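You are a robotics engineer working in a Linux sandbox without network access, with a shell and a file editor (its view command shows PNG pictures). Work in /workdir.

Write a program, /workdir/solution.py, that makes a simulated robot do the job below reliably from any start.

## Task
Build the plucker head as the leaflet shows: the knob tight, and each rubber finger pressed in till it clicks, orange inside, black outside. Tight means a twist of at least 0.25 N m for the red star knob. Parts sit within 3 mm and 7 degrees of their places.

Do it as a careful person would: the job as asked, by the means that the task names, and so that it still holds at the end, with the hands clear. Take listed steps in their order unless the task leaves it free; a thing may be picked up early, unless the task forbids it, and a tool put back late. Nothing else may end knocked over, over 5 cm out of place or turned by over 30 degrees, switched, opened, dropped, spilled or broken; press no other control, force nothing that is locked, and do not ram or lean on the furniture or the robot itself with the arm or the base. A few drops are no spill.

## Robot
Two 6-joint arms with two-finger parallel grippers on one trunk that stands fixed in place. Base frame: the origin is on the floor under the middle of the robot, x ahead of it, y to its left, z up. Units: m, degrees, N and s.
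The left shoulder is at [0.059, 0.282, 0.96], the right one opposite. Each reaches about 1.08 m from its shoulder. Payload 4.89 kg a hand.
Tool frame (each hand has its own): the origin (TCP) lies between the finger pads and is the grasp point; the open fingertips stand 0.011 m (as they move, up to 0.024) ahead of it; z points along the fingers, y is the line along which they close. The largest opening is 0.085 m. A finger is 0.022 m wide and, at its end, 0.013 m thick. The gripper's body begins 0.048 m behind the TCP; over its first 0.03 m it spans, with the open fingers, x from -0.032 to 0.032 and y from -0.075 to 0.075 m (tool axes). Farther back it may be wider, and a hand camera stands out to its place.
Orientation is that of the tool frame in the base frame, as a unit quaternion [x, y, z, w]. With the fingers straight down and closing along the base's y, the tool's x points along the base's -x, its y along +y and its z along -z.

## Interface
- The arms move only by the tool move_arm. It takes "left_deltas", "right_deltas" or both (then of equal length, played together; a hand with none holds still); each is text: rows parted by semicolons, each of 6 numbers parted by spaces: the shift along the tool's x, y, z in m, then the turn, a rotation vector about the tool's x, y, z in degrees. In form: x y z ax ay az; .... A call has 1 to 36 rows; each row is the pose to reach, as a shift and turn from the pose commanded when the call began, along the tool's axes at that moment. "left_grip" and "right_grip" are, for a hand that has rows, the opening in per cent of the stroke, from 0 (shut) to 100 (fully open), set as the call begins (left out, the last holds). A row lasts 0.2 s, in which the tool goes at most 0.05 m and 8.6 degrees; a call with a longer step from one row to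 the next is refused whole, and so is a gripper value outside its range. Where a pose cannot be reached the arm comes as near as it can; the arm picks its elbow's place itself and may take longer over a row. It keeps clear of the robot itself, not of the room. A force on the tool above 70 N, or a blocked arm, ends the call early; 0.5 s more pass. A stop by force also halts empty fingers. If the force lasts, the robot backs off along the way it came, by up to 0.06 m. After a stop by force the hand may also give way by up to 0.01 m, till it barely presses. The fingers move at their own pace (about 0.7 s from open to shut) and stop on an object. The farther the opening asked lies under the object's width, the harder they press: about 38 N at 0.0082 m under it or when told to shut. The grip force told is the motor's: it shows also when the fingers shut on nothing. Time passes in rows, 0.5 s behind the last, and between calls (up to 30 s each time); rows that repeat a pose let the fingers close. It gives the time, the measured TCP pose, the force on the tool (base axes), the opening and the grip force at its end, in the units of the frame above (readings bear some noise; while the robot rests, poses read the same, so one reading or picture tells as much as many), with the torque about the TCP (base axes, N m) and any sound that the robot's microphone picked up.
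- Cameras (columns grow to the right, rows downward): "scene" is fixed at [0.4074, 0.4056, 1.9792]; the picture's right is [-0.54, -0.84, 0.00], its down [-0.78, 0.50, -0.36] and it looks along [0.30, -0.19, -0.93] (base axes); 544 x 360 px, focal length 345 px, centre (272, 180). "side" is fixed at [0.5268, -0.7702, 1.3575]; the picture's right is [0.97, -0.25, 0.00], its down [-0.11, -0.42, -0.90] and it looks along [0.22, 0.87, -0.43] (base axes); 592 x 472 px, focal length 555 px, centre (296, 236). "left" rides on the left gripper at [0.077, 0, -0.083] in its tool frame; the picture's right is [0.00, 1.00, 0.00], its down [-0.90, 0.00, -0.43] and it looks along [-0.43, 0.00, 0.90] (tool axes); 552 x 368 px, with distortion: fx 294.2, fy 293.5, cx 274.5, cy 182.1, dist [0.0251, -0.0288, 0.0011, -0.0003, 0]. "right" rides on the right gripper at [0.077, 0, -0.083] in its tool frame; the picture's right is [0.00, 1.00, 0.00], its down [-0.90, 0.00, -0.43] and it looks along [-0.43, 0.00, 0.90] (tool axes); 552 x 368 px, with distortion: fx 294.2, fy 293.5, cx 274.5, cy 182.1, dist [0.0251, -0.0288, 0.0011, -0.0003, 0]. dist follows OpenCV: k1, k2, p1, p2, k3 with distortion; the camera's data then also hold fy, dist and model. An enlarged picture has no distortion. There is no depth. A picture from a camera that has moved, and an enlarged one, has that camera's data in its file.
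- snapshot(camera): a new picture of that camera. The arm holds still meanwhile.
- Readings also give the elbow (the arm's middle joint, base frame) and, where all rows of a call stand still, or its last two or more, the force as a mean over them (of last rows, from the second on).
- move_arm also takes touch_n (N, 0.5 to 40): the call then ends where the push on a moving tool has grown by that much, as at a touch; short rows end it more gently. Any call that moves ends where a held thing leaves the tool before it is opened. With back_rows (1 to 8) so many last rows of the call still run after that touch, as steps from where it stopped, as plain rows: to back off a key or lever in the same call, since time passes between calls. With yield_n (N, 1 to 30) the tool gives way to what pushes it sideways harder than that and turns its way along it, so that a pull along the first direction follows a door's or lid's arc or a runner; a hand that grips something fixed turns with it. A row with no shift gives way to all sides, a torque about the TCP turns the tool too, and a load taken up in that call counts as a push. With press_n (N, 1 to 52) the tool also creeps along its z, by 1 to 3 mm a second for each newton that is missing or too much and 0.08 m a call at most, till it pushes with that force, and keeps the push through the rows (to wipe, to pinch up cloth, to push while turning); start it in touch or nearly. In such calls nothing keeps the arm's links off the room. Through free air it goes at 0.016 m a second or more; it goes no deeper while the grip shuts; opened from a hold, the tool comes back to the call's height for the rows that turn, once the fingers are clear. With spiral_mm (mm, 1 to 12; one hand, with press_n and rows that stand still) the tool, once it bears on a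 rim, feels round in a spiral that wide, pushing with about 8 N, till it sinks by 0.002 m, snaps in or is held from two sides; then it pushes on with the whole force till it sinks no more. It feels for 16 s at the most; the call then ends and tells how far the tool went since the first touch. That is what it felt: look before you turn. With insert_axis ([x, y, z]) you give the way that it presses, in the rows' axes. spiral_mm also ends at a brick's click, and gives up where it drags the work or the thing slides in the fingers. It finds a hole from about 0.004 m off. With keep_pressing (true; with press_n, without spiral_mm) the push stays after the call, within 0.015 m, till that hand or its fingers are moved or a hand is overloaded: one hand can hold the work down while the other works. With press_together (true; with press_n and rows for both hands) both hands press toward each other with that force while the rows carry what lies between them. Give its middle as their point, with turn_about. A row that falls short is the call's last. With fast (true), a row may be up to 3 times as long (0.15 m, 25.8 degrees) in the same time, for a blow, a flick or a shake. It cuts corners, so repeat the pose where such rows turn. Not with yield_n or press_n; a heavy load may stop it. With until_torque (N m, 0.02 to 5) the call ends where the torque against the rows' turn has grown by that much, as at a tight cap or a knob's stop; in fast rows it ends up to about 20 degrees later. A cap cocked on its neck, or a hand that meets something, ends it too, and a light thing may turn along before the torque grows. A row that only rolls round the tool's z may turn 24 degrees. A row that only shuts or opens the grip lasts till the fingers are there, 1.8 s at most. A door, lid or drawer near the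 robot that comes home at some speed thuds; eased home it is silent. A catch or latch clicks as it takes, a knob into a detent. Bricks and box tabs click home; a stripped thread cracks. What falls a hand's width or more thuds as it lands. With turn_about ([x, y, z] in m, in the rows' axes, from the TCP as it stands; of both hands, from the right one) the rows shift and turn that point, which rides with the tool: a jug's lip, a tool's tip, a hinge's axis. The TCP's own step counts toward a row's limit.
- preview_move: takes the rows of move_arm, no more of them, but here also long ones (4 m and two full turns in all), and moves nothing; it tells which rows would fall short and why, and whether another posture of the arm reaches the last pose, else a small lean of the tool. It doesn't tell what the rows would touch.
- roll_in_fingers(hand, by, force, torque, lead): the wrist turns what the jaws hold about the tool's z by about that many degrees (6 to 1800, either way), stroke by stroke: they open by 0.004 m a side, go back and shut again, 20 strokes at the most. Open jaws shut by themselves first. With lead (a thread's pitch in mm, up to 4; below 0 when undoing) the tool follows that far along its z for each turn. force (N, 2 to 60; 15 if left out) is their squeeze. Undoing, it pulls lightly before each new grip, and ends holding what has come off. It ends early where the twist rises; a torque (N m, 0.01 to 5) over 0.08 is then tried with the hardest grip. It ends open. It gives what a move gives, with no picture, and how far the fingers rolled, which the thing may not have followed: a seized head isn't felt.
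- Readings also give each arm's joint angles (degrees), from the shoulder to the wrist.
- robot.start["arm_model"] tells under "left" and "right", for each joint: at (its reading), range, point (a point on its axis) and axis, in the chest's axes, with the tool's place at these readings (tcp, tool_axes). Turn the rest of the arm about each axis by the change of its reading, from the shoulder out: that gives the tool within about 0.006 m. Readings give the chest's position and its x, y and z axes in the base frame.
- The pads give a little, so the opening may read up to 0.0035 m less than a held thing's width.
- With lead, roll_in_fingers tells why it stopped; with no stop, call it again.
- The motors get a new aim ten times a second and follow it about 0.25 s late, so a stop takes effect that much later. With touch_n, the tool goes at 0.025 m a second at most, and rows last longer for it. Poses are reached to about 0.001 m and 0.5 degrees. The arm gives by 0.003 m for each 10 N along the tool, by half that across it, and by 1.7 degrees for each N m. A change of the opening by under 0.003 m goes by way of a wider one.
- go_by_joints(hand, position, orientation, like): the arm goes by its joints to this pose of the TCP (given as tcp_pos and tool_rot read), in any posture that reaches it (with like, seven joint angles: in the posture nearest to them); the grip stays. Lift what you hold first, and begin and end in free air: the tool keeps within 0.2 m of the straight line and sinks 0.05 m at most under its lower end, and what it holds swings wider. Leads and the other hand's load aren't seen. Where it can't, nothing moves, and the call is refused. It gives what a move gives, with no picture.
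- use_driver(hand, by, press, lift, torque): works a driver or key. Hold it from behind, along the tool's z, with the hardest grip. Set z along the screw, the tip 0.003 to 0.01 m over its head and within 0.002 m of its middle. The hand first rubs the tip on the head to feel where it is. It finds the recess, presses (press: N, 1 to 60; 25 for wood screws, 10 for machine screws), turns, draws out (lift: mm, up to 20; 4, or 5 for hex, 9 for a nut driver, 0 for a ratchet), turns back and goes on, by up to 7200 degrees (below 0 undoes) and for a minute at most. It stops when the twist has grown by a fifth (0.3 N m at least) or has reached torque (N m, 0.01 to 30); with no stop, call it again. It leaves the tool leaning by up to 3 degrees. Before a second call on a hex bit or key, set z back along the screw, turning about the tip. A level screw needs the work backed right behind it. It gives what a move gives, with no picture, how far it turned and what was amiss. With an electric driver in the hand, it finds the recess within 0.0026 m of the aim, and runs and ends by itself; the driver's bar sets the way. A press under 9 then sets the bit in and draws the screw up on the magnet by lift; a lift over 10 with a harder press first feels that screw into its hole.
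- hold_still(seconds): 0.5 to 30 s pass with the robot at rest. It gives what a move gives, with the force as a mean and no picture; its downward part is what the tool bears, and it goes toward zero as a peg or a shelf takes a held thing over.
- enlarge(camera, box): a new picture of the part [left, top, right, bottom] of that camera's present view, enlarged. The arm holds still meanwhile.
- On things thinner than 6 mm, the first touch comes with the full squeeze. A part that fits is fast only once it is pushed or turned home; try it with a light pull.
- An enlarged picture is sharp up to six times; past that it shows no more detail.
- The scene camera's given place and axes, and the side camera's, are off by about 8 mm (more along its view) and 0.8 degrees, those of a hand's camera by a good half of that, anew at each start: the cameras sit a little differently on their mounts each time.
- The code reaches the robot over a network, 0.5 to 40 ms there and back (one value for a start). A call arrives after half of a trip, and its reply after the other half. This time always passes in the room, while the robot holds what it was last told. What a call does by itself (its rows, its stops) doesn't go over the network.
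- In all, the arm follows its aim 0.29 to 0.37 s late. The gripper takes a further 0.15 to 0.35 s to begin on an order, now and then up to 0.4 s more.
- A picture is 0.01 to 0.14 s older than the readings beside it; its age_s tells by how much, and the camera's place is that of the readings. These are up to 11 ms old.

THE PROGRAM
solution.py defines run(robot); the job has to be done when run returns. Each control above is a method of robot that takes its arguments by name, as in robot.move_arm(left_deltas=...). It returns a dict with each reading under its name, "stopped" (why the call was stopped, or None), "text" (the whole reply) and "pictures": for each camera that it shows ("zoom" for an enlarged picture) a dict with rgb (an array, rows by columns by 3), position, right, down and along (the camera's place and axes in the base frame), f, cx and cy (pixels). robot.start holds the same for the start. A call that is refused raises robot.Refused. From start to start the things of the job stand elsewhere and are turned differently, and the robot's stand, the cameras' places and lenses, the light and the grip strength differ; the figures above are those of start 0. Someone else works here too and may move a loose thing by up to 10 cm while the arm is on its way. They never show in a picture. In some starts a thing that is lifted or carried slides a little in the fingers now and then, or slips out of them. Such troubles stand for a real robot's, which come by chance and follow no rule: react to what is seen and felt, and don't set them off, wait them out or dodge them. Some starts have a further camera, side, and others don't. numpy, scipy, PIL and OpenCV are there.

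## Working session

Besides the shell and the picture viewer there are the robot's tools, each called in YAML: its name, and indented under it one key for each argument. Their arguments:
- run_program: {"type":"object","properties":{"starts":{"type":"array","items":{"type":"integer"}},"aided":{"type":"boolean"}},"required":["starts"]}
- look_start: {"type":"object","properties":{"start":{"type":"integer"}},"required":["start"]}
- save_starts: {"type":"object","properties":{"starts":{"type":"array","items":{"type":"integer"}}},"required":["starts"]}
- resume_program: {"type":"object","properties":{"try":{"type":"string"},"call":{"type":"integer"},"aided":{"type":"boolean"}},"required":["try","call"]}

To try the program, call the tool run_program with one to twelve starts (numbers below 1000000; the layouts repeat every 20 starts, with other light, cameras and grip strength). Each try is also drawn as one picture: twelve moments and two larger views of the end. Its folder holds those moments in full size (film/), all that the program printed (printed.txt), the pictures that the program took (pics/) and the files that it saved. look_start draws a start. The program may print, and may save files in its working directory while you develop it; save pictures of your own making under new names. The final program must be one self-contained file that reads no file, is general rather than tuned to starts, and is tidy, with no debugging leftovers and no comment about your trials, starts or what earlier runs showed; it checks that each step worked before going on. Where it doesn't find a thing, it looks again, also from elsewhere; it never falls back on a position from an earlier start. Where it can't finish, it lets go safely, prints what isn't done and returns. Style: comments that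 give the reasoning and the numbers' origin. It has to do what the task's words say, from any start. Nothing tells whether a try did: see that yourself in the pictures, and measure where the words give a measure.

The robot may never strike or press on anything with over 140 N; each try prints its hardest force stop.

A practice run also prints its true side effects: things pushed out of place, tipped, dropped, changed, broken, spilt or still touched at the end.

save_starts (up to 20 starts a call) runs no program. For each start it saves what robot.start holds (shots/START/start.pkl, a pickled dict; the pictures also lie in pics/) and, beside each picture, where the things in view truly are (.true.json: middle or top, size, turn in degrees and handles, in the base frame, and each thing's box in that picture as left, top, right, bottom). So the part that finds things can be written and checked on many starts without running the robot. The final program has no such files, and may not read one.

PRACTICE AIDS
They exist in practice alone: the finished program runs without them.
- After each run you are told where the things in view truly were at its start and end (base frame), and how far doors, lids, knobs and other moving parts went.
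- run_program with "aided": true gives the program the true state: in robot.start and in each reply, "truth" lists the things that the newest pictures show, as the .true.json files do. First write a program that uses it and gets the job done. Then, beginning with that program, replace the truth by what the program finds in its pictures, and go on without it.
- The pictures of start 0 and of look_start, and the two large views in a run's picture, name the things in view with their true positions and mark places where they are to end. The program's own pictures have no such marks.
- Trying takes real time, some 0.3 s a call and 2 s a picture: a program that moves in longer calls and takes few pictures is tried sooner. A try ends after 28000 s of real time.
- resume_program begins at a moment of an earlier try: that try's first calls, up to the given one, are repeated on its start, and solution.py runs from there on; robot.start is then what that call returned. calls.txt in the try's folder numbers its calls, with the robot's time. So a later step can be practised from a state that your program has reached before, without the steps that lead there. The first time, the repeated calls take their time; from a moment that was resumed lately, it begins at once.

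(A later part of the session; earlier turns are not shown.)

View /workdir/runs/037_start14/film.png

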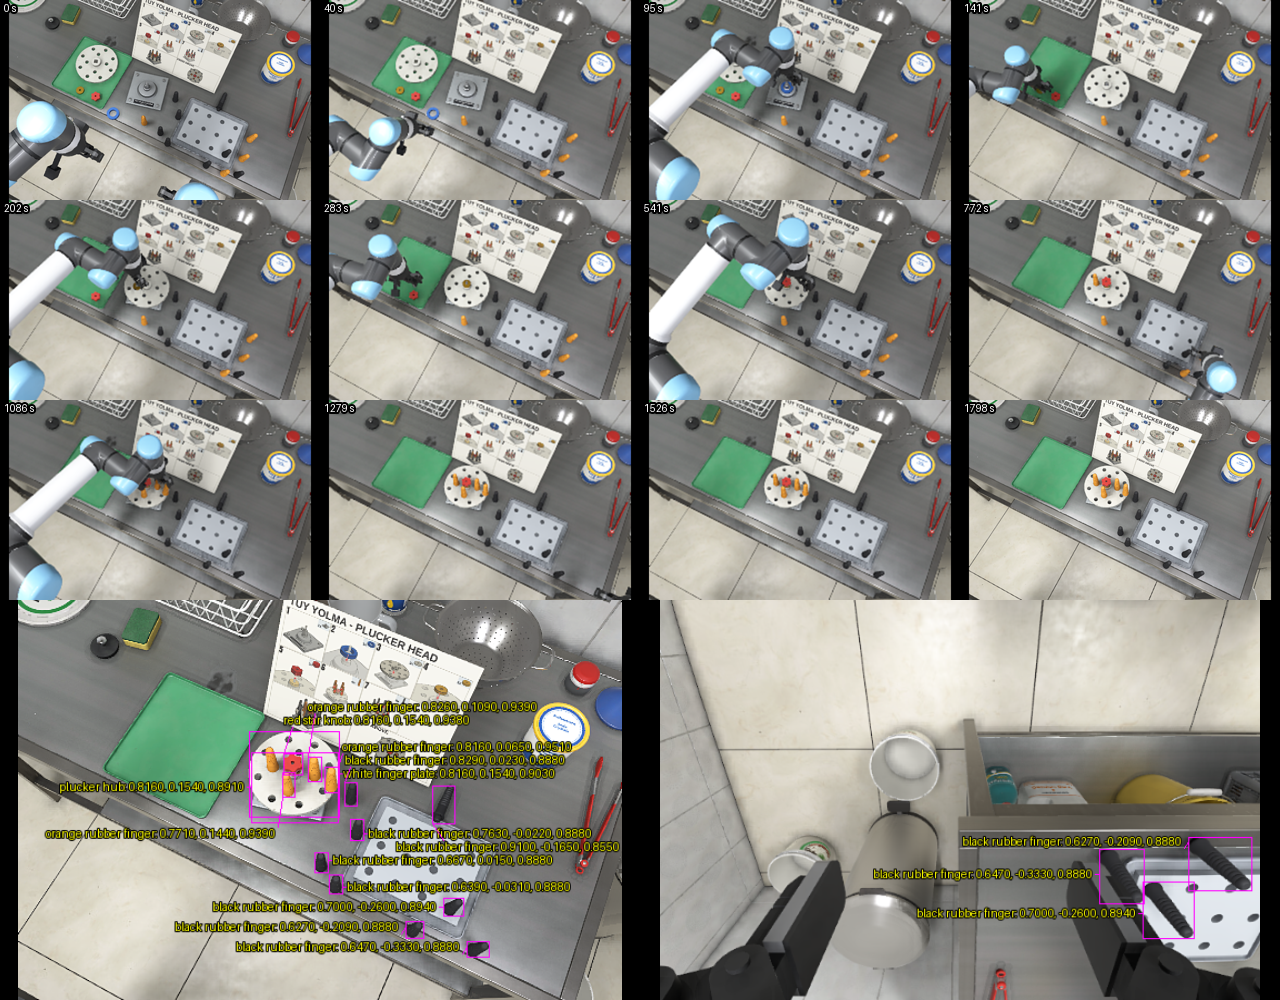

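```bash
cd /workdir && wc -l src/*.py && cat src/a_shapes.py && cat build.py && cat exp/faults.py
```

```text
  191 src/a_shapes.py
  303 src/b_vision.py
  342 src/c_arm.py
  772 src/d_job.py
   25 src/z_dev.py
 1633 total
"""Builds the plucker head in the leaflet's order: seal ring, plate, washer, knob, four orange
fingers in the inner holes, eight black fingers in the outer holes.

All measuring is done with the hand cameras, by fitting the outlines of the parts' known shapes to
edges in pictures from several sides. The plate's holes also serve as the calibration target.
Lengths are in m, angles in degrees unless they are rotation vectors.
"""
import copy
import itertools

import cv2
import numpy as np
from scipy import ndimage, optimize, signal, spatial
from scipy.spatial.transform import Rotation

MM = 0.001
UP = np.array([0.0, 0.0, 1.0])
TABLE = 0.84                      # height of the bench top

# ---------------------------------------------------------------------------------------------
# Shapes, measured in calibrated close-up pictures. A part's origin is the middle of its
# underside and its z is its axis.
# ---------------------------------------------------------------------------------------------
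FINGERS = ("orange", "black")
HEIGHT = dict(hub=101.5 * MM, ring=12 * MM, plate=14 * MM, washer=9 * MM, knob=21 * MM,
              orange=97 * MM, black=97 * MM, rack=18 * MM)
RADIUS = dict(ring=27 * MM, plate=97 * MM, washer=18 * MM, knob=22 * MM)
LABEL = np.array([0, -63.8, 15.2]) * MM       # middle of the black label on the hub's base
HOLES = {                         # radius of the hole circle, bearings from the square hole's side
    "orange": (45.8 * MM, np.arange(4) * 90.0),
    "black": (76.7 * MM, np.arange(8) * 45.0 + 22.5)}
# A finger's profile as (height, radius): stub, collar, shank, the ribs' crests, tip.
PROFILE = np.array([(0, 0), (0.01, 6), (2, 7.8), (11.99, 7.8), (12, 13.2), (16, 13.2), (19, 11.2), (38, 10.7),
                    (43, 10.9), (90.6, 8.1), (94.5, 7), (96.99, 4.7), (97, 0)]) * MM
PROFILE_RIMS = np.array([1, 2, 4, 9, 10, 11])       # corners that can show against the background
PROFILE_SIDES = np.r_[4, 8, 13, 15, 21:38:4, 43:91:5.95] * MM


def unit(v):
    return v / np.maximum(np.linalg.norm(v, axis=-1, keepdims=True), 1e-12)


def turn(vector):
    return Rotation.from_rotvec(vector).as_matrix()


def about_z(degrees):
    return turn(UP * np.radians(degrees))


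def angle_between(a, b):
    return np.degrees(np.arccos(np.clip(a @ b, -1, 1)))


def swing(a, b):
    """The shortest rotation that takes direction a to direction b."""
    return turn(unit(np.cross(a, b)) * np.radians(angle_between(a, b)))


def bearings(degrees):
    a = np.radians(degrees)
    return np.stack([np.cos(a), np.sin(a), 0 * a], -1)


def circle(radius, z, count, middle=0.0, sign=1, lobes=0.0):
    """Points and in-plane normals of a level circle, with six lobes of that relative height."""
    a = np.arange(count) * 360.0 / count
    wave = np.radians(6 * a)[:, None]
    size = 1 + lobes * np.cos(wave)
    normals = unit(bearings(a) * size + bearings(a + 90) * 6 * lobes * np.sin(wave))
    return np.hstack([middle + radius * size * bearings(a) + z * UP, sign * normals])


def rectangle(middle, half, z, sign=1):
    """Points, 6 mm apart, and in-plane normals of a level rectangle."""
    rows = []
    for k in range(4):
        out, along = bearings(90.0 * k), bearings(90.0 * k + 90)
        length = half[1 - k % 2] - 4 * MM
        for s in np.linspace(-length, length, int(length / (3 * MM)) + 2):
            rows.append(np.r_[middle + out * half[k % 2] + along * s + z * UP, sign * out])
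    return np.array(rows)


def hole_middles(colour):
    radius, angles = HOLES[colour]
    return radius * bearings(angles)


# Edges of the top faces. Normals point to the side where the part's own tone (View.tone) is lower.
EDGES = dict(
    ring=np.vstack([circle(26.8 * MM, 11.6 * MM, 48), circle(15.45 * MM, 11.6 * MM, 32, sign=-1)]),
    washer=np.vstack([circle(17.9 * MM, 8.1 * MM, 48), circle(4.45 * MM, 8.1 * MM, 12, sign=-1)]),
    knob=np.vstack([circle(18.65 * MM, 20.9 * MM, 60, lobes=0.114),
                    circle(3.85 * MM, 20.9 * MM, 12, sign=-1, lobes=0.114)]),
    plate=np.vstack([circle(8.24 * MM, 14 * MM, 16, middle, -1)
                     for colour in FINGERS for middle in hole_middles(colour)]),
    hub=np.vstack([rectangle(LABEL, (44.6 * MM, 8.75 * MM), 0, -1),
                   rectangle(0.0, (79 * MM, 79 * MM), 13.9 * MM),        # base
                   circle(37.4 * MM, 34.6 * MM, 32)]),                   # dome
    rack=np.vstack([rectangle(0.0, (86.5 * MM, 114.5 * MM), 18 * MM)]
                   + [circle(8.8 * MM, 18 * MM, 16, np.array([x, y, 0]) * MM, -1)
                      for x in (-61.7, 0, 61.7) for y in (-90, -30, 30, 90)]))
REPEATS = dict(ring=1, washer=1, knob=60, plate=90, hub=360, rack=180)      # turn after which it looks the same


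class Part:
    """A thing of the job and the best knowledge of its pose in the base frame."""

    def __init__(self, kind, p, R=np.eye(3)):
        self.kind, self.p, self.R = kind, np.array(p, float), np.array(R)
        self.share = 0.0                # of its outline that was seen when it was found

    def copy(self):
        return Part(self.kind, self.p, self.R)

    @property
    def axis(self):
        return self.R[:, 2]

    @property
    def tilt(self):
        return angle_between(self.axis, UP)

    @property
    def middle(self):
        return self.at(HEIGHT[self.kind] / 2)

    def at(self, height):
        return self.p + np.multiply.outer(height, self.axis)

    def outline(self, eye):
        """Edge points as seen from the eye, each with its normal across the line of sight."""
        eye = (eye - self.p) @ self.R
        edges = finger_silhouette(eye) if self.kind in FINGERS else EDGES[self.kind]
        points, normals = edges[:, :3].copy(), edges[:, 3:6]
        if self.kind in ("ring", "washer"):     # where their low outer wall shows, its lower edge stands out
            wall = (((eye - points) * normals).sum(1) > 0) & ((points * normals).sum(1) > 0)
            points[wall, 2] = HEIGHT[self.kind] - points[wall, 2]
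        tangents = edges[:, 6:] if self.kind in FINGERS else np.cross(UP, normals)
        across = unit(np.cross(tangents, eye - points))
        across *= np.sign((across * normals).sum(1))[:, None]
        return self.p + points @ self.R.T, across @ self.R.T


def finger_radius(height):
    return np.interp(height, *PROFILE.T)


def finger_silhouette(eye):
    """Points, normals and tangents of a finger's silhouette, all in its own frame."""
    facing = np.degrees(np.arctan2(eye[1], eye[0]))
    heights = np.repeat(PROFILE_SIDES, 2)[:, None]
    radii = finger_radius(heights)
    graze = np.degrees(np.arccos(np.minimum(radii[:, 0] / np.hypot(*eye[:2]), 1)))
    out = bearings(facing + graze * np.resize([1, -1], len(graze)))
    sides = np.hstack([radii * out + heights * UP, out, 0 * out + UP])

    rims = np.repeat(PROFILE_RIMS, 20)
    out = bearings(facing + 18.0 * np.arange(len(rims)))
    points = PROFILE[rims, 1:] * out + PROFILE[rims, :1] * UP
    faces = unit(np.diff(PROFILE, axis=0))
    below, above = (faces[k, :1] * out - faces[k, 1:] * UP for k in (rims - 1, rims))
    # A rim is part of the silhouette where just one of its two faces is turned to the eye ...
    shown = ((eye - points) * below).sum(1) * ((eye - points) * above).sum(1) < 0
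    rows = np.vstack([sides, np.hstack([points, below + above, np.cross(UP, out)])[shown]])
    # ... and where the line of sight meets no other part of the finger.
    sight = rows[:, None, :3] + unit(eye - rows[:, :3])[:, None] * np.arange(-60, 61, 3)[:, None] * MM
    return rows[(np.hypot(sight[..., 0], sight[..., 1]) > finger_radius(sight[..., 2]) - 0.3 * MM).all(1)]


def fingertip(opening):
    """How far the jaws' tips stand ahead of the TCP: they swing on links 57 mm long."""
    swung = np.sqrt(57.15 ** 2 - (opening / MM / 2 - 5) ** 2) - 43.1
    return (11 + swung * 13 / 14) * MM


def hand_boxes(opening):
    """The hand as boxes [low corner, high corner] in the tool frame; the first six are the jaws."""
    w, tip = opening / MM / 2, fingertip(opening) / MM
    boxes = []
    for x, y0, y1, z0, z1 in ((11, w, w + 13, tip - 37, tip),            # pad
                              (19, w + 1, w + 31, tip - 58, tip - 35),   # knuckle
                              (19, w + 15, 75, -90, -30)):               # outer link
        boxes += [[(-x, y0, z0), (x, y1, z1)], [(-x, -y1, z0), (x, -y0, z1)]]
    boxes += [[(-32, -45, -100), (32, 45, -48)], [(-38, -38, -200), (38, 38, -90)],    # body
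              [(-55, -25, -115), (-30, 25, -80)], [(30, -15, -112), (96, 15, -80)],    # plug, camera
              [(-58, -58, -320), (58, 58, -185)]]                                      # wrist
    return np.array(boxes) * MM


import glob,sys,re
final=len(sys.argv)>1 and sys.argv[1]=='final'
s=''.join(open(f).read() for f in sorted(glob.glob('/workdir/src/[a-z]_*.py')))
if final:
    s=re.sub(r'#DEVBEGIN.*?#DEVEND\n','',s,flags=re.S)
    s=''.join(l for l in s.splitlines(True) if not l.rstrip().endswith('#DEV'))
compile(s,'solution.py','exec');open('/workdir/solution.py','w').write(s);print(len(s.splitlines()),'lines')

# ---- practice only: deliberate drops, to exercise the recovery ----
import random as _random
F = dict(rng=None, left=3, count=0)
def _drop(arm, where):
    note("INJECT", where, arm.side, arm.load())
    print("INJECT", where, arm.held.kind)
    F["left"] -= 1
    arm.robot.move_arm(**{arm.side + "_deltas": "0 0 0 0 0 0", arm.side + "_grip": min(100, 100 * (arm.opening + 0.006) / STROKE)})
    arm.call([STILL], 0)
    arm.call([STILL], 0)
_rise, _carry = Arm.rise, Job.carry
def rise(self, ceiling):
    if self.held is not None and self.taken_at is not None and self.p[2] < ceiling + self.hang(self.p, self.R) - 0.05 and F["left"] > 0 and F["rng"].random() < P_RISE:
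        top = ceiling + self.hang(self.p, self.R)
        self.move((np.r_[self.p[:2], self.p[2] + (top - self.p[2]) * F["rng"].uniform(0.3, 1)], self.R))
        _drop(self, "rise")
    _rise(self, ceiling)
def carry(self, arm, goal):
    if F["left"] > 0 and F["rng"].random() < P_CARRY:
        cost = self.delivery_costs(arm, goal); p, R = self.deliveries(arm, goal); k = cost.argmin()
        path = between((arm.p, arm.R), (p[k] + self.headroom(goal) * UP, R[k]), 0.01, 3)
        arm.travel(*path[int(F["rng"].uniform(0.3, 1) * (len(path) - 1))], self.ceiling)
        _drop(arm, "carry")
    return _carry(self, arm, goal)
Arm.rise, Job.carry = rise, carry
P_RISE, P_CARRY = 0.1, 0.12
_run = run
def run(robot):
    F["rng"] = _random.Random(int(robot.start["pictures"]["left"]["rgb"].astype(int).sum()))
    _run(robot)
```

```bash
cd /workdir && cat src/b_vision.py
```

```text
# ---------------------------------------------------------------------------------------------
# Pictures
# ---------------------------------------------------------------------------------------------
# Middle and half width of each colour's hue; brass and orange overlap and are told apart by shape.
HUES = dict(ring=(215, 20), knob=(0, 14), washer=(44, 18), orange=(34, 14), tray=(140, 30))
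CORNERS = np.array([(i, j, k) for i in (0, 1) for j in (0, 1) for k in (0, 1)])


def ramp(values, low, high):
    return np.clip((values - low) / (high - low), 0, 1).astype(np.float32)


def blur(image, sigma):
    return cv2.GaussianBlur(image, (0, 0), sigma)


class View:
    """An undistorted picture from a hand camera.

    error is that camera's mounting error (shift and rotation vector in the tool frame). All views
    of a camera share the array, so a calibration also corrects the pictures taken before it."""

    def __init__(self, picture, tcp, tool, opening, error):
        self.rgb = picture["rgb"].astype(np.float32)
        self.tool, self.error = tool, error
        self.told_eye = np.array(picture["position"], float)
        self.told_axes = Rotation.from_matrix(
            np.array([picture["right"], picture["down"], picture["along"]]).T).as_matrix()
        self.f = picture["f"]
        self.centre = np.array([picture["cx"], picture["cy"]]) - 0.5    # pixel middles are whole numbers
        self.images = {}
        self.clear = np.ones(self.rgb.shape[:2], np.float32)            # 0 where the jaws hide the scene
        margin = np.array([[-2 * MM], [2 * MM]])
        for box in hand_boxes(opening)[:6]:
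            self.blank(self.clear, tcp + (box + margin)[CORNERS, range(3)] @ tool.T)

    def copy(self):
        """The same view with a clear sight of its own."""
        twin = copy.copy(self)
        twin.clear = self.clear.copy()
        return twin

    @property
    def eye(self):
        return self.told_eye + self.tool @ self.error[:3]

    def to_camera(self, points):
        return (points - self.eye) @ turn(self.tool @ self.error[3:]) @ self.told_axes

    def project(self, points):
        seen = self.to_camera(points)
        return seen[..., :2] / np.maximum(seen[..., 2:], 10 * MM) * self.f + self.centre

    def sample(self, image, points):
        """The image's values at a 2-D array of points; 0 outside the picture."""
        pixels = np.clip(self.project(points), -9, 9999).astype(np.float32)
        return cv2.remap(image, pixels, None, cv2.INTER_LINEAR)

    def blank(self, image, points):
        cv2.fillConvexPoly(image, cv2.convexHull(np.rint(self.project(points)).astype(np.int32)), 0)

    def flatten(self, image, grid, z):
        """The image as it falls on the level plane z, with the grid's cells as pixels."""
        origin, dx, dy = self.to_camera(np.array([grid.point(i, j, z) for i, j in ((0, 0), (1, 0), (0, 1))]))
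        lens = np.array([[self.f, 0, self.centre[0]], [0, self.f, self.centre[1]], [0, 0, 1]])
        warp = lens @ np.array([dy - origin, dx - origin, origin]).T
        return cv2.warpPerspective(image, warp, grid.shape[::-1], flags=cv2.INTER_LINEAR | cv2.WARP_INVERSE_MAP)

    def tone(self, kind):
        """An image in which that kind of part is brighter than what lies round it."""
        if kind not in self.images:
            r, g, b = cv2.split(self.rgb)
            if kind in ("black", "hub"):      # logarithmic, so that edges count alike in shade and glare
                self.images[kind] = np.log((r + g + b) / 3 + 10) * (-80 if kind == "black" else 80)
            elif kind in ("ring", "washer"):  # relative to the brightness, so that a shaded wall counts as the part
                self.images[kind] = (b - (r + g) / 2 if kind == "ring" else r - b) * 100 / ((r + g + b) / 3 + 25)
            elif kind == "orange":            # low on the green tray and on the red knob alike
                self.images[kind] = np.minimum(r - b, 1.7 * (g - b))
            else:
                self.images[kind] = r - (g + b) / 2 if kind == "knob" else (r + b) / 2
        return self.images[kind]

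    def likeness(self, kind):
        """From 0 to 1: how well each pixel has that kind of part's colour."""
        if ("like", kind) not in self.images:
            hue, saturation, value = cv2.split(cv2.cvtColor(blur(self.rgb, 0.7) / 255, cv2.COLOR_RGB2HSV))
            if kind == "black":
                # Black rubber has 0.2 to 0.6 of the brightness of the steel round it. A closing wider
                # than a finger at the height of the bench gives that background.
                width = int(50 * MM * self.f / (self.eye[2] - TABLE)) | 1
                background = cv2.morphologyEx(value, cv2.MORPH_CLOSE, np.ones((width, width), np.uint8))
                background = np.minimum(background, 1.2 * np.median(value[self.clear > 0]))
                like = ramp(value / (background + 1e-3), 0.8, 0.6) * ramp(saturation, 0.55, 0.4)
            else:
                middle, half = HUES[kind]
                like = ramp(np.abs((hue - middle + 180) % 360 - 180), half, half - 5) * ramp(saturation, 0.3, 0.45)
            self.images["like", kind] = like
        return self.images["like", kind]

    def edges(self, part, span):
        """For the part's outline points in clear sight: the points, their normals, and how far
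        along each the nearest strong edge lies (NaN if none within the span)."""
        points, normals = part.outline(self.eye)
        if len(points):
            shown = self.sample(self.clear, points[:, None])[:, 0] > 0.99
            points, normals = points[shown], normals[shown]
        if not len(points):
            return points, normals, np.zeros(0)
        pixel = np.linalg.norm(part.middle - self.eye) / self.f
        span = max(span, 2 * pixel)
        sigma = max(1.0, span / pixel / 8)
        reach = int(span / pixel + 3 * sigma) + 1
        steps = np.arange(-reach, reach + 1)
        lines = points[:, None] + normals[:, None] * (steps * pixel)[:, None]
        profile = self.sample(self.tone(part.kind), lines)
        # Scaled so that a sharp step gives its own height, in grey levels.
        fall = -2.5 * sigma * ndimage.gaussian_filter1d(profile, sigma, axis=1, order=1, mode="nearest")
        usable = ndimage.minimum_filter1d(self.sample(self.clear, lines), int(4 * sigma) | 1, axis=1) > 0.99
        peak = usable & (fall > 5) & (fall == ndimage.maximum_filter1d(fall, 3, axis=1))
        merit = peak * fall * np.clip(1.2 - (steps * pixel / span) ** 2, 0, 1)
        rows, best = np.arange(len(points)), np.clip(merit.argmax(1), 1, len(steps) - 2)
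        before, top, after = (fall[rows, best + k] for k in (-1, 0, 1))
        offsets = steps[best] + 0.5 * (before - after) / np.minimum(before - 2 * top + after, -1e-6)
        return points, normals, np.where(merit[rows, best] > 0, offsets * pixel, np.nan)


def fit(part, views, first_span, slack, frame=np.eye(3), error=None):
    """Moves the part till its outline lies on the edges in the views; returns the share that does.

    slack tells how far the pose may be off, along (mm) and about (degrees) the frame's axes. If the
    views' camera error is given, it is fitted too."""
    slack = np.r_[np.array(slack[:3]) * MM, np.radians(slack[3:])]
    if error is not None:
        slack = np.r_[slack, [6 * MM] * 3, [np.radians(0.5)] * 3]       # the mounts' stated tolerance
    moved = np.zeros(len(slack))
    for span in np.r_[first_span, np.geomspace(first_span, 1 * MM, 6), 1 * MM]:
        slopes, offsets = [], []
        pivot = part.middle
        for view in views:
            points, normals, found = view.edges(part, span)
            columns = [normals @ frame, np.cross(points - pivot, normals) @ frame]
            if error is not None:
                columns += [-normals @ view.tool, -np.cross(points - view.eye, normals) @ view.tool]
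            slopes.append(np.hstack(columns)[np.isfinite(found)])
            offsets.append(found[np.isfinite(found)])
        slopes, offsets = np.vstack(slopes), np.concatenate(offsets)
        step = np.zeros(len(slack))
        for scale in span * np.array([1, 0.5, 0.3, 0.25]):              # reweighting drops stray edges
            weights = 1 / (scale ** 2 + (offsets - slopes @ step) ** 2) / 4     # neighbours share their errors
            step = np.linalg.solve(slopes.T * weights @ slopes + np.diag(slack ** -2),
                                   slopes.T * weights @ offsets - moved * slack ** -2)
        moved += step
        spin = turn(frame @ step[3:6])
        part.p, part.R = pivot + frame @ step[:3] + spin @ (part.p - pivot), spin @ part.R
        if error is not None:
            error += step[6:]
    return agreement(part, views)


def agreement(part, views):
    """The share of the part's outline that lies within 0.8 mm, or else one pixel, of an edge."""
    hits = []
    for view in views:
        near = max(0.8 * MM, np.linalg.norm(part.middle - view.eye) / view.f)
        hits.extend(np.abs(view.edges(part, 2 * near)[2]) < near)
    return np.sum(hits) / (len(hits) + 5)


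class Grid:
    """Square cells over the part of the bench that the arms reach."""
    cell = 2.5 * MM
    corner = np.array([0.52, -0.75])
    shape = (224, 640)

    def point(self, i, j, z):
        return np.r_[self.corner + self.cell * np.array([i, j]), z]


GRID = Grid()


def candidates(kind, views, floor, count=4):
    """The likeliest poses of a flat part whose underside is at the height floor, best first.

    Edge directions, as complex numbers on the plane of the part's top face, are averaged over the
    views and correlated with its outline at every turn."""
    edges = EDGES[kind]
    edges = edges[np.abs(edges[:, 2] - edges[0, 2]) < 2 * MM]
    z = floor + edges[0, 2]
    field, seen = 0, 0
    for view in views:
        image = 100 * view.likeness(kind) if kind in HUES else view.tone(kind)
        pixels_per_cell = GRID.cell * view.f / (view.eye[2] - z)
        flat = blur(view.flatten(blur(image, pixels_per_cell / 3), GRID, z), 0.7)
        clear = cv2.erode(view.flatten(view.clear, GRID, z), np.ones((5, 5)))
        down_x, down_y = np.gradient(-flat)
        field = field + clear * (down_x + 1j * down_y) / np.hypot(np.hypot(down_x, down_y), 4)
        seen = seen + clear
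    field = field / (seen + 0.5)
    half = int(np.linalg.norm(edges[:, :2], axis=1).max() / GRID.cell) + 1
    scores = []
    yaws = np.arange(0, REPEATS[kind], 10 if kind == "knob" else 3)
    for yaw in yaws:
        points, normals = edges[:, :3] @ about_z(yaw).T, edges[:, 3:] @ about_z(yaw).T
        kernel = np.zeros((2 * half + 1,) * 2, np.complex64)
        np.add.at(kernel, tuple(half - np.rint(points[:, :2].T / GRID.cell).astype(int)),
                  normals[:, 0] - 1j * normals[:, 1])
        scores.append(signal.fftconvolve(field, kernel, "same").real.astype(np.float32) / len(edges))
    best, best_yaw = np.max(scores, 0), yaws[np.argmax(scores, 0)]
    peaks = np.argwhere((best == ndimage.maximum_filter(best, 15)) & (best > 0.2))
    peaks = sorted(peaks, key=lambda cell: -best[tuple(cell)])[:count]
    return [Part(kind, GRID.point(i, j, floor), about_z(best_yaw[i, j])) for i, j in peaks]


def hide(part, views):
    """Takes a finger, or the hub's black label, out of the views' clear sight."""
    if part.kind == "hub":
        points = LABEL + rectangle(0.0, (50 * MM, 12 * MM), 0)[:, :3]
    else:
        points = np.vstack([circle(radius * MM, z * MM, 10)[:, :3] for radius, z in ((9.5, -1.5), (15, 14), (9.5, 98.5))])
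    points = part.p + points @ part.R.T
    for view in views:
        if view.to_camera(points)[:, 2].min() > 0.02:
            view.blank(view.clear, points)


def support(finger, views):
    """From 0 to 1: how well the views that see the finger's axis show its colour there."""
    line = finger.at(np.linspace(18, 88, 12) * MM)[None]
    clear = np.array([view.sample(view.clear, line) for view in views])
    like = np.array([view.sample(view.likeness(finger.kind), line) for view in views])
    return np.mean((clear * like).sum(0) / (clear.sum(0) + 0.5))


def finger_guesses(colour, views, slanting):
    """Rough poses of fingers, as lists of alternatives: upright ones, then slanting ones if asked for.

    A voxel counts as solid to the degree that every view which sees it shows the colour there."""
    heights = TABLE + np.arange(6, 103, 6) * MM
    images = [np.dstack([view.clear * view.likeness(colour), view.clear]) for view in views]
    sums = np.array([sum(view.flatten(image, GRID, z) for view, image in zip(views, images)) for z in heights])
    solid = (sums[..., 0] / (sums[..., 1] + 0.7)) ** 2
    column = blur(solid[(heights > TABLE + 0.02) & (heights < TABLE + 0.09)].mean(0), 1.5)
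    cells = np.argwhere((column == ndimage.maximum_filter(column, 7)) & (column > 0.4))
    for i, j in sorted(cells, key=lambda cell: -column[tuple(cell)]):
        yield [Part(colour, GRID.point(i, j, TABLE + 2 * MM))]
    if not slanting:
        return
    smooth = ndimage.gaussian_filter(solid, (0.5, 1.5, 1.5))
    seeds = np.argwhere((smooth == ndimage.maximum_filter(smooth, (3, 9, 9))) & (smooth > 0.4))
    slopes = np.radians(np.arange(-50, 51, 10))[:, None, None]
    directions = (np.cos(slopes) * bearings(np.arange(0, 180, 6.0)) + np.sin(slopes) * UP).reshape(-1, 3)
    steps = np.arange(-20, 21) * 4 * MM
    scale = np.array([GRID.cell, GRID.cell, heights[1] - heights[0]])
    for k, i, j in sorted(seeds, key=lambda seed: -smooth[tuple(seed)])[:60]:
        # The best 80 mm stretch of any line through the seed, and that of the nearly level lines.
        lines = np.array([i, j, k]) + directions[:, None] * steps[:, None] / scale
        values = ndimage.map_coordinates(smooth, np.moveaxis(lines[..., [2, 0, 1]], -1, 0), order=1)
        means = ndimage.uniform_filter1d(values, 21, axis=1, mode="constant")
        for best in {means.argmax(), (means * (np.abs(directions[:, 2:]) < 0.2)).argmax()}:
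            line, step = np.unravel_index(best, means.shape)
            if means[line, step] > 0.35:
                middle = GRID.point(i, j, heights[k]) + directions[line] * steps[step]
                yield [Part(colour, middle - way * back * MM, swing(UP, way))       # either end may be the foot
                       for back in (48, 40, 56) for way in (directions[line], -directions[line])]


def find_fingers(views, known):
    """The fingers in the views, in any pose, other than the known parts; best first.

    Each finger that is found is hidden, so that it neither vouches for a phantom nor counts against
    a finger behind it. Clear fits are taken at once, doubtful ones last and best first."""
    views = [view.copy() for view in views]
    for part in known:
        hide(part, views)
    found = []

    def accept(finger):
        if support(finger, views) > 0.55:
            found.append(finger)
            hide(finger, views)

    for slanting in (False, True):
        doubtful = []
        for colour in FINGERS:
            for guesses in finger_guesses(colour, views, slanting):
                if support(guesses[0], views) < 0.5:
                    continue
                slack = (4, 4, 4, 1, 1, 1) if len(guesses) == 1 else (8, 8, 8, 12, 12, 12)
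                near = [view for view in views if view.sample(view.clear, guesses[0].at(PROFILE_SIDES)[None]).any()]
                shares = [fit(guess, near, 6 * MM, slack) for guess in guesses[:2]]
                if max(shares) > 0.3:
                    shares += [fit(guess, near, 6 * MM, slack) for guess in guesses[2:]]
                finger = guesses[np.argmax(shares)]
                finger.share = fit(finger, near, 4 * MM, slack) if max(shares) > 0.4 else 0
                note("   guess", colour, finger.middle * 1e3, round(finger.tilt), np.round(shares, 2), finger.share, support(finger, views))  #DEV
                if finger.share > 0.75:
                    accept(finger)
                elif finger.share > 0.45:
                    doubtful.append(finger)
    for finger in sorted(doubtful, key=lambda finger: -finger.share):
        accept(finger)
    return sorted(found, key=lambda finger: -finger.share)
```

```bash
cd /workdir && cat src/c_arm.py
```

```text
# ---------------------------------------------------------------------------------------------
# Arms
# ---------------------------------------------------------------------------------------------
STROKE = 85 * MM
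STILL = np.zeros(6)
PLATE_WEIGHT = 3.6                # N; the other parts weigh less than the force readings' noise
GIVE = 0.3 * MM                   # of the arm, per newton along the tool
LINK = 55 * MM                    # radius that encloses the wrist's links and the forearm
THREAD_PITCH = 1.25               # mm, of the hub's M8 stud


class Mishap(Exception):
    """A step did not work out; it is begun again after a new look."""


def leaning(pitch):
    """Tool axes with the fingers down, then pitched towards +x, away from the hand's camera."""
    return turn([0, -np.radians(pitch), 0]) @ np.diag([-1.0, 1.0, -1.0])


def balls_of(part):
    """The part as balls (x, y, z, radius), for keeping the hands clear of it."""
    def ring(radius, z, size):
        points = circle(radius * MM, z * MM, max(1, int(6 * radius / size)))[:, :3]
        return np.c_[points, np.full(len(points), size * MM)]

    if part.kind in FINGERS:
        balls = [ring(0, z, max(finger_radius(z * MM) / MM, 8)) for z in np.linspace(7, 89, 14)]
    elif part.kind == "hub":
        base = rectangle(0.0, (73 * MM, 73 * MM), 7 * MM)[:, :3]
        balls = [np.c_[base, np.full(len(base), 7.5 * MM)], ring(30, 24, 13)]
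        balls += [ring(0, z, 12) for z in range(40, 95, 10)]
    elif part.kind == "rack":           # the rim of its tray, and its own top
        rim = rectangle(0.0, (104 * MM, 131 * MM), 5 * MM)[::2, :3]
        top = np.array(list(itertools.product(np.linspace(-78, 78, 12), np.linspace(-106, 106, 16), [9], [9])))
        balls = [np.c_[rim, np.full(len(rim), 6 * MM)], top * MM]
    elif part.kind == "plate":
        balls = [ring(89, 7, 8), ring(68, 2, 13), ring(45, 2, 13), ring(12, 21, 10)]
    else:
        size = HEIGHT[part.kind] / MM / 2
        balls = [ring(RADIUS[part.kind] / MM - size, size, size)]
    balls = np.vstack(balls)
    return np.c_[part.p + balls[:, :3] @ part.R.T, balls[:, 3]]


def lowest(part):
    return (balls_of(part) @ [0, 0, 1, -1]).min()


def gaps(points, balls):
    """The gap from each point to the nearest of the balls."""
    distances = spatial.distance.cdist(points.reshape(-1, 3), balls[:, :3]) - balls[:, 3]
    return distances.min(1, initial=1).reshape(points.shape[:-1])


def clearance(p, R, opening, balls):
    """The least gap between the hand and the balls, for a list of tool poses."""
    balls = balls[np.linalg.norm(balls[:, :3] - p.mean(0), axis=1) < 0.3]
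    gap = np.full(len(p), 0.1)
    if len(balls):
        local = (balls[:, :3] - p[:, None]) @ R
        for low, high in hand_boxes(opening):
            outside = np.maximum(np.maximum(low - local, local - high), 0)
            gap = np.minimum(gap, (np.linalg.norm(outside, axis=-1) - balls[:, 3]).min(1))
    return gap


def hang(R, boxes):
    """How far the boxes' lowest corner lies under the TCP, for tool axes R."""
    return -(R[..., 2, :] @ boxes[:, CORNERS, range(3)].reshape(-1, 3).T).min(-1)


def sag(part):
    """Extra room under a carried part: a finger can slide 30 mm before it leaves the pads."""
    return 20 * MM if part.kind in FINGERS else 0


def hand_balls(p, R, opening):
    """The hand at that pose as points on its boxes, for keeping the other hand clear of it."""
    boxes = hand_boxes(opening)
    lattice = np.indices((3, 3, 3)).reshape(3, -1).T / 2
    points = (boxes[:, :1] + lattice * np.diff(boxes, axis=1)).reshape(-1, 3)
    return np.c_[p + points @ R.T, np.zeros(len(points))]


def between(start, end, step, degrees):
    """Evenly spaced poses after start, up to end."""
    (p0, R0), (p1, R1) = start, end
    vector = Rotation.from_matrix(R0.T @ R1).as_rotvec()
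    count = int(max(np.linalg.norm(p1 - p0) / step, np.degrees(np.linalg.norm(vector)) / degrees)) + 1
    return [(p0 + (p1 - p0) * k / count, R0 @ turn(vector * k / count)) for k in range(1, count + 1)]


class Arm:
    """One arm with its hand and camera. held is the part in the jaws, in the tool frame."""

    def __init__(self, robot, side):
        self.robot, self.side = robot, side
        self.sign = 1 if side == "left" else -1
        self.base = np.array(robot.start["chest position"]) + [0.06, 0.42 * self.sign, 0]
        self.held, self.taken_at = None, None
        self.read(robot.start)
        self.camera = robot.start["pictures"][side]
        self.eye = (np.array(self.camera["position"]) - self.p) @ self.R
        self.sight = self.R.T @ np.array([self.camera[key] for key in ("right", "down", "along")]).T
        self.camera_error, self.calibrated = np.zeros(6), False

    def read(self, reply):
        self.reply = reply
        self.p = np.array(reply[self.side + "_tcp_pos"], float)
        self.R = Rotation.from_quat(reply[self.side + "_tool_rot"]).as_matrix()
        self.opening = reply[self.side + "_opening"]
        self.force = np.array(reply.get(self.side + "_mean force", reply[self.side + "_wrist_force"]), float)

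    def wrist(self, p, R):
        """For tool poses: the middle wrist joint, the direction of the link from there to the last
        one, and the level directions along and across the arm's plane.

        From the arm model: the last wrist joint is 0.242 behind the TCP and 0.1 from the middle
        one, and the arm's plane passes 0.134 beside the base axis."""
        last = p - 0.242 * R[..., 2]
        x, y = last[..., 0] - self.base[0], last[..., 1] - self.base[1]
        heading = np.degrees(np.arctan2(y, x) + self.sign * np.arcsin(np.minimum(0.134 / np.hypot(x, y), 1)))
        link = unit(np.cross(R[..., 2], bearings(heading + 90)))
        return last - 0.1 * link, link, bearings(heading), bearings(heading + 90)

    def posture(self, p, R):
        """For tool poses: the span from shoulder to wrist (0.817 when stretched), the wrist's roll,
        and the sine of the tool's angle out of the arm's plane (the wrist is singular at 1)."""
        joint, link, ahead, across = self.wrist(p, R)
        span = np.hypot(((joint - self.base) * ahead).sum(-1), joint[..., 2] - self.base[2])
        roll = np.arctan2((np.cross(R[..., 0], link) * R[..., 2]).sum(-1), -(link * R[..., 0]).sum(-1))
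        return span, np.degrees(roll), np.abs((R[..., 2] * across).sum(-1))

    def links(self, p, R):
        """For tool poses: points on the wrist and on the forearm, which ends 0.127 beside it.
        They come low when the hand leans away from the robot."""
        joint, link, ahead, across = self.wrist(p, R)
        end = joint + 0.127 * self.sign * across
        return np.stack([joint + 0.05 * link, joint, (joint + end) / 2, end, end - 0.06 * ahead], -2)

    def strain(self, p, R):
        """A cost for tool poses: small for easy ones, infinite for those out of reach."""
        span, roll, sideways = self.posture(p, R)
        cost = (np.maximum(span - 0.78, 0) / 0.012) ** 2 + (roll / 60) ** 2
        return np.where((span < 0.805) & (np.abs(roll) < 150) & (sideways < 0.9), cost, np.inf)

    def heading(self, p):
        return np.degrees(np.arctan2(p[1] - self.base[1], p[0] - self.base[0]))

    def load(self):
        """The held part in the base frame."""
        return Part(self.held.kind, self.p + self.R @ self.held.p, self.R @ self.held.R)

    def take(self, part):
        self.held = Part(part.kind, (part.p - self.p) @ self.R, self.R.T @ part.R)

    def hang(self, p, R):
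        """How far hand or wrist, or what the hand holds, reaches or may slide under the TCP."""
        depth = np.maximum(hang(R, hand_boxes(0)), p[..., 2] - self.links(p, R)[..., 2].min(-1) + LINK)
        if self.held is not None:
            balls = balls_of(self.held)
            depth = np.maximum(depth, (balls[:, 3] - R[..., 2, :] @ balls[:, :3].T).max(-1) + sag(self.held))
        return depth

    def order(self, control, **arguments):
        """Uses one of the robot's controls; a refusal is a mishap."""
        try:
            return getattr(self.robot, control)(**arguments)
        except self.robot.Refused as refusal:
            raise Mishap(f"{control} was refused: {refusal}") from refusal

    def call(self, rows, opening=None, **options):
        """One move_arm call. Returns whether it was stopped."""
        options[self.side + "_deltas"] = "; ".join(" ".join(f"{value:.5f}" for value in row) for row in rows)
        if opening is not None:
            options[self.side + "_grip"] = float(np.clip(100 * opening / STROKE, 0, 100))
        self.read(self.order("move_arm", **options))
        trace(self, len(rows), {k: v for k, v in options.items() if "deltas" not in k})  #DEV
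        self.check_load()
        return bool(self.reply["stopped"])

    def check_load(self):
        if self.held is not None and (self.opening < 8 * MM or "left the" in str(self.reply["stopped"])):
            kind, self.held = self.held.kind, None
            raise Mishap(f"the {kind} part left the {self.side} hand")

    def set_jaws(self, opening):
        if opening:
            self.held = None
        self.call([STILL], opening)

    def move(self, *poses, opening=None, step=45 * MM, touch=None):
        """Straight lines through the poses. With touch (N), returns whether a touch ended the move."""
        path = []
        for pose in poses:
            path += between(path[-1] if path else (self.p, self.R), pose, step, 8.2)
        path.append(path[-1])           # a still row, so that the next picture is taken at rest
        options = dict(touch_n=touch) if touch else {}
        for first in range(0, len(path), 36):
            # Rows count from the commanded pose, which the reading matches to 1 mm and 0.5 degrees.
            # A later call therefore begins by repeating the last pose, to take up that difference.
            rows = [np.r_[(p - self.p) @ self.R, Rotation.from_matrix(self.R.T @ R).as_rotvec(degrees=True)]
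                    for p, R in path[first:first + 36]]
            if np.linalg.norm(rows[0][:3]) > 49 * MM or np.linalg.norm(rows[0][3:]) > 8.5:
                return self.move(*path[first:], opening=opening, step=step, touch=touch)
            if self.call(rows, opening, **options):
                if touch:
                    return True
                raise Mishap(f"the {self.side} arm was stopped: {self.reply['stopped']}")
        return False

    def rise(self, ceiling):
        """Straight up, till hand and load are over the ceiling height."""
        height = ceiling + self.hang(self.p, self.R)
        if self.p[2] < height - 1 * MM:
            self.move((np.r_[self.p[:2], height], self.R))

    def settle(self, p, R, opening=None):
        """Goes to the pose, and once more if the first move ended off it."""
        for _ in range(2):
            self.move((p, R), opening=opening)
            if np.linalg.norm(self.p - p) < 0.9 * MM and Rotation.from_matrix(self.R.T @ R).magnitude() < 0.009:
                return
        if np.linalg.norm(self.p - p) > 4 * MM:
            raise Mishap(f"the {self.side} arm does not reach its aim")

    def travel(self, p, R, ceiling, opening=None):
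        """Up, across with everything over the ceiling height, and down to the pose."""
        self.rise(ceiling)              # the jaws keep their width till they are clear
        stops = [(self.p, self.R), (p, R)]
        if abs(self.posture(p, R)[1] - self.posture(self.p, self.R)[1]) > 120:      # turn by way of zero roll
            middle = (self.p + p) / 2
            stops.insert(1, (middle, about_z(self.heading(middle)) @ leaning(20)))

        def raised(pose):
            return pose[0] + UP * max(0, ceiling + self.hang(*pose) - pose[0][2]), pose[1]

        stops = [raised(pose) for pose in stops]
        path = [pose for leg in zip(stops, stops[1:]) for pose in between(*leg, 42 * MM, 8)]
        self.move(*map(raised, path), opening=opening)
        if np.linalg.norm(self.p - p) > 5 * MM:
            self.move((p, R))

    def look(self, target=None, radius=None):
        """A picture of a ball round the target, or of all that the camera sees."""
        height, width = self.camera["rgb"].shape[:2]
        half, middle = np.array([width, height]) / 2, np.array([width, height]) / 2
        if target is not None:
            seen = ((target - self.p) @ self.R - self.eye) @ self.sight
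            half = half * np.clip(radius / seen[2] * self.camera["f"] / half[1], 1 / 6, 1)
            middle = np.clip(seen[:2] / seen[2] * self.camera["f"] + [self.camera["cx"], self.camera["cy"]],
                             half, 2 * middle - half)
        box = [int(round(value)) for value in np.r_[middle - half, middle + half]]
        picture = self.order("enlarge", camera=self.side, box=box)["pictures"]["zoom"]
        view = View(picture, self.p, self.R, self.opening, self.camera_error)
        keep(view, self, picture)  #DEV
        return view

    def look_from(self, target, radius, distance, slant, bearing, ceiling):
        """Looks at the target with about that slant from the vertical and that bearing from the arm's
        own heading; flatter, straighter or from farther off as far as reach and ceiling demand."""
        own_slant = angle_between(self.sight[:, 2], UP)
        choices = []
        for flatter in range(0, 75 - slant, 5):
            for straighter in (0, 0.25, 0.5, 0.75, 1):
                R = about_z(self.heading(target) + bearing * (1 - straighter)) @ leaning(slant + flatter - own_slant)
                farther = np.arange(0, 0.35, 0.02)
                p = target - (self.sight[:, 2] * (distance + farther[:, None]) + self.eye) @ R.T
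                good = np.isfinite(self.strain(p, R)) & (self.posture(p, R)[0] < 0.795) \
                    & (p[:, 2] - self.hang(p, R) > ceiling)
                if good.any():
                    k = good.argmax()
                    choices.append((flatter / 10 + straighter * abs(bearing) / 20 + farther[k] / 0.05, p[k], R))
        if not choices:
            raise Mishap(f"the {self.side} camera cannot be brought to bear")
        _, p, R = min(choices, key=lambda choice: choice[0])
        self.travel(p, R, ceiling, None if self.held else STROKE)
        return self.look(target, radius) if radius else self.look()

    def measure_load(self, fingers=()):
        """Finds where the held part now sits in the jaws, with those other fingers in the background."""
        part = self.load()
        view = self.look(part.middle, RADIUS.get(part.kind, 55 * MM) + 15 * MM)
        for finger in fingers:
            if finger.kind == part.kind:        # no edge shows against its own colour
                hide(finger, [view])
        # The pads fix it along their closing line. It may have swung or slid between them; the
        # farther that is, the more clearly it has to explain the picture better.
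        searches = [(0, 3 * MM, (2, 0.7, 2, 1.5, 4, 4))]
        for drop in (0, 8, 16, 24, 32, -8, -16) if part.kind in FINGERS else (0,):
            searches.append((drop * MM, 7 * MM, (6, 1, 8, 2, 12, 12)))
        best = max(agreement(part, [view]), 0.4)
        note("in hand", part.kind, "as is", round(agreement(part, [view]), 2), "opening", self.opening * 1e3)  #DEV
        for drop, span, slack in searches:
            if best > 0.8:
                break
            guess = Part(part.kind, part.p - drop * UP, part.R)
            share = fit(guess, [view], span, slack, frame=self.R)
            merit = share - 0.03 - 0.003 * np.linalg.norm(guess.p - part.p) / MM \
                - 0.01 * angle_between(guess.axis, part.axis)
            if merit > best:
                note("     taken", drop * 1e3, round(share, 2), (guess.p - part.p) * 1e3, np.degrees(Rotation.from_matrix(guess.R @ part.R.T).as_rotvec() @ self.R))  #DEV
                best = merit
                self.take(guess)
        show(view, [self.load()])  #DEV

    def feel_in(self, newtons, millimetres):
        """Presses the held part straight down, feeling for its seat in a spiral."""
        self.call([STILL] * 3, press_n=newtons, spiral_mm=millimetres, insert_axis=(-UP @ self.R).round(4).tolist())

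    def bears_more(self):
        """Whether more than the held part hangs on the hand."""
        return -self.force[2] > PLATE_WEIGHT * (self.held.kind == "plate") + 2.2

    def press(self, newtons):
        """Presses down, and goes on doing so till this hand is moved."""
        self.call([STILL] * 12, press_n=newtons, keep_pressing=True, insert_axis=(-UP @ self.R).round(4).tolist())

    def pull(self, newtons, seconds):
        """Strains the arm upwards by as much as gives that force on a fixed thing, and waits."""
        self.move((self.p + (newtons + self.force[2]) * GIVE * UP, self.R))
        self.read(self.order("hold_still", seconds=seconds))
        trace(self, 0, "pull")  #DEV
        self.check_load()

    def resists_pull(self):
        """Whether the held part is fast. The joints' friction takes up about half of the first strain."""
        self.pull(10, 0.5)
        return -self.force[2] > 3.5

    def roll(self, degrees, torque):
        """Turns the knob between the jaws along its thread; returns why that stopped."""
        self.read(self.order("roll_in_fingers", hand=self.side, by=degrees, force=20, torque=torque, lead=THREAD_PITCH))
        trace(self, 0, "roll")  #DEV
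        return self.reply["stopped"] or ""

    def heard(self, *sounds):
        return any(line.startswith("heard") and sound in line
                   for line in self.reply["text"].splitlines() for sound in sounds)
```

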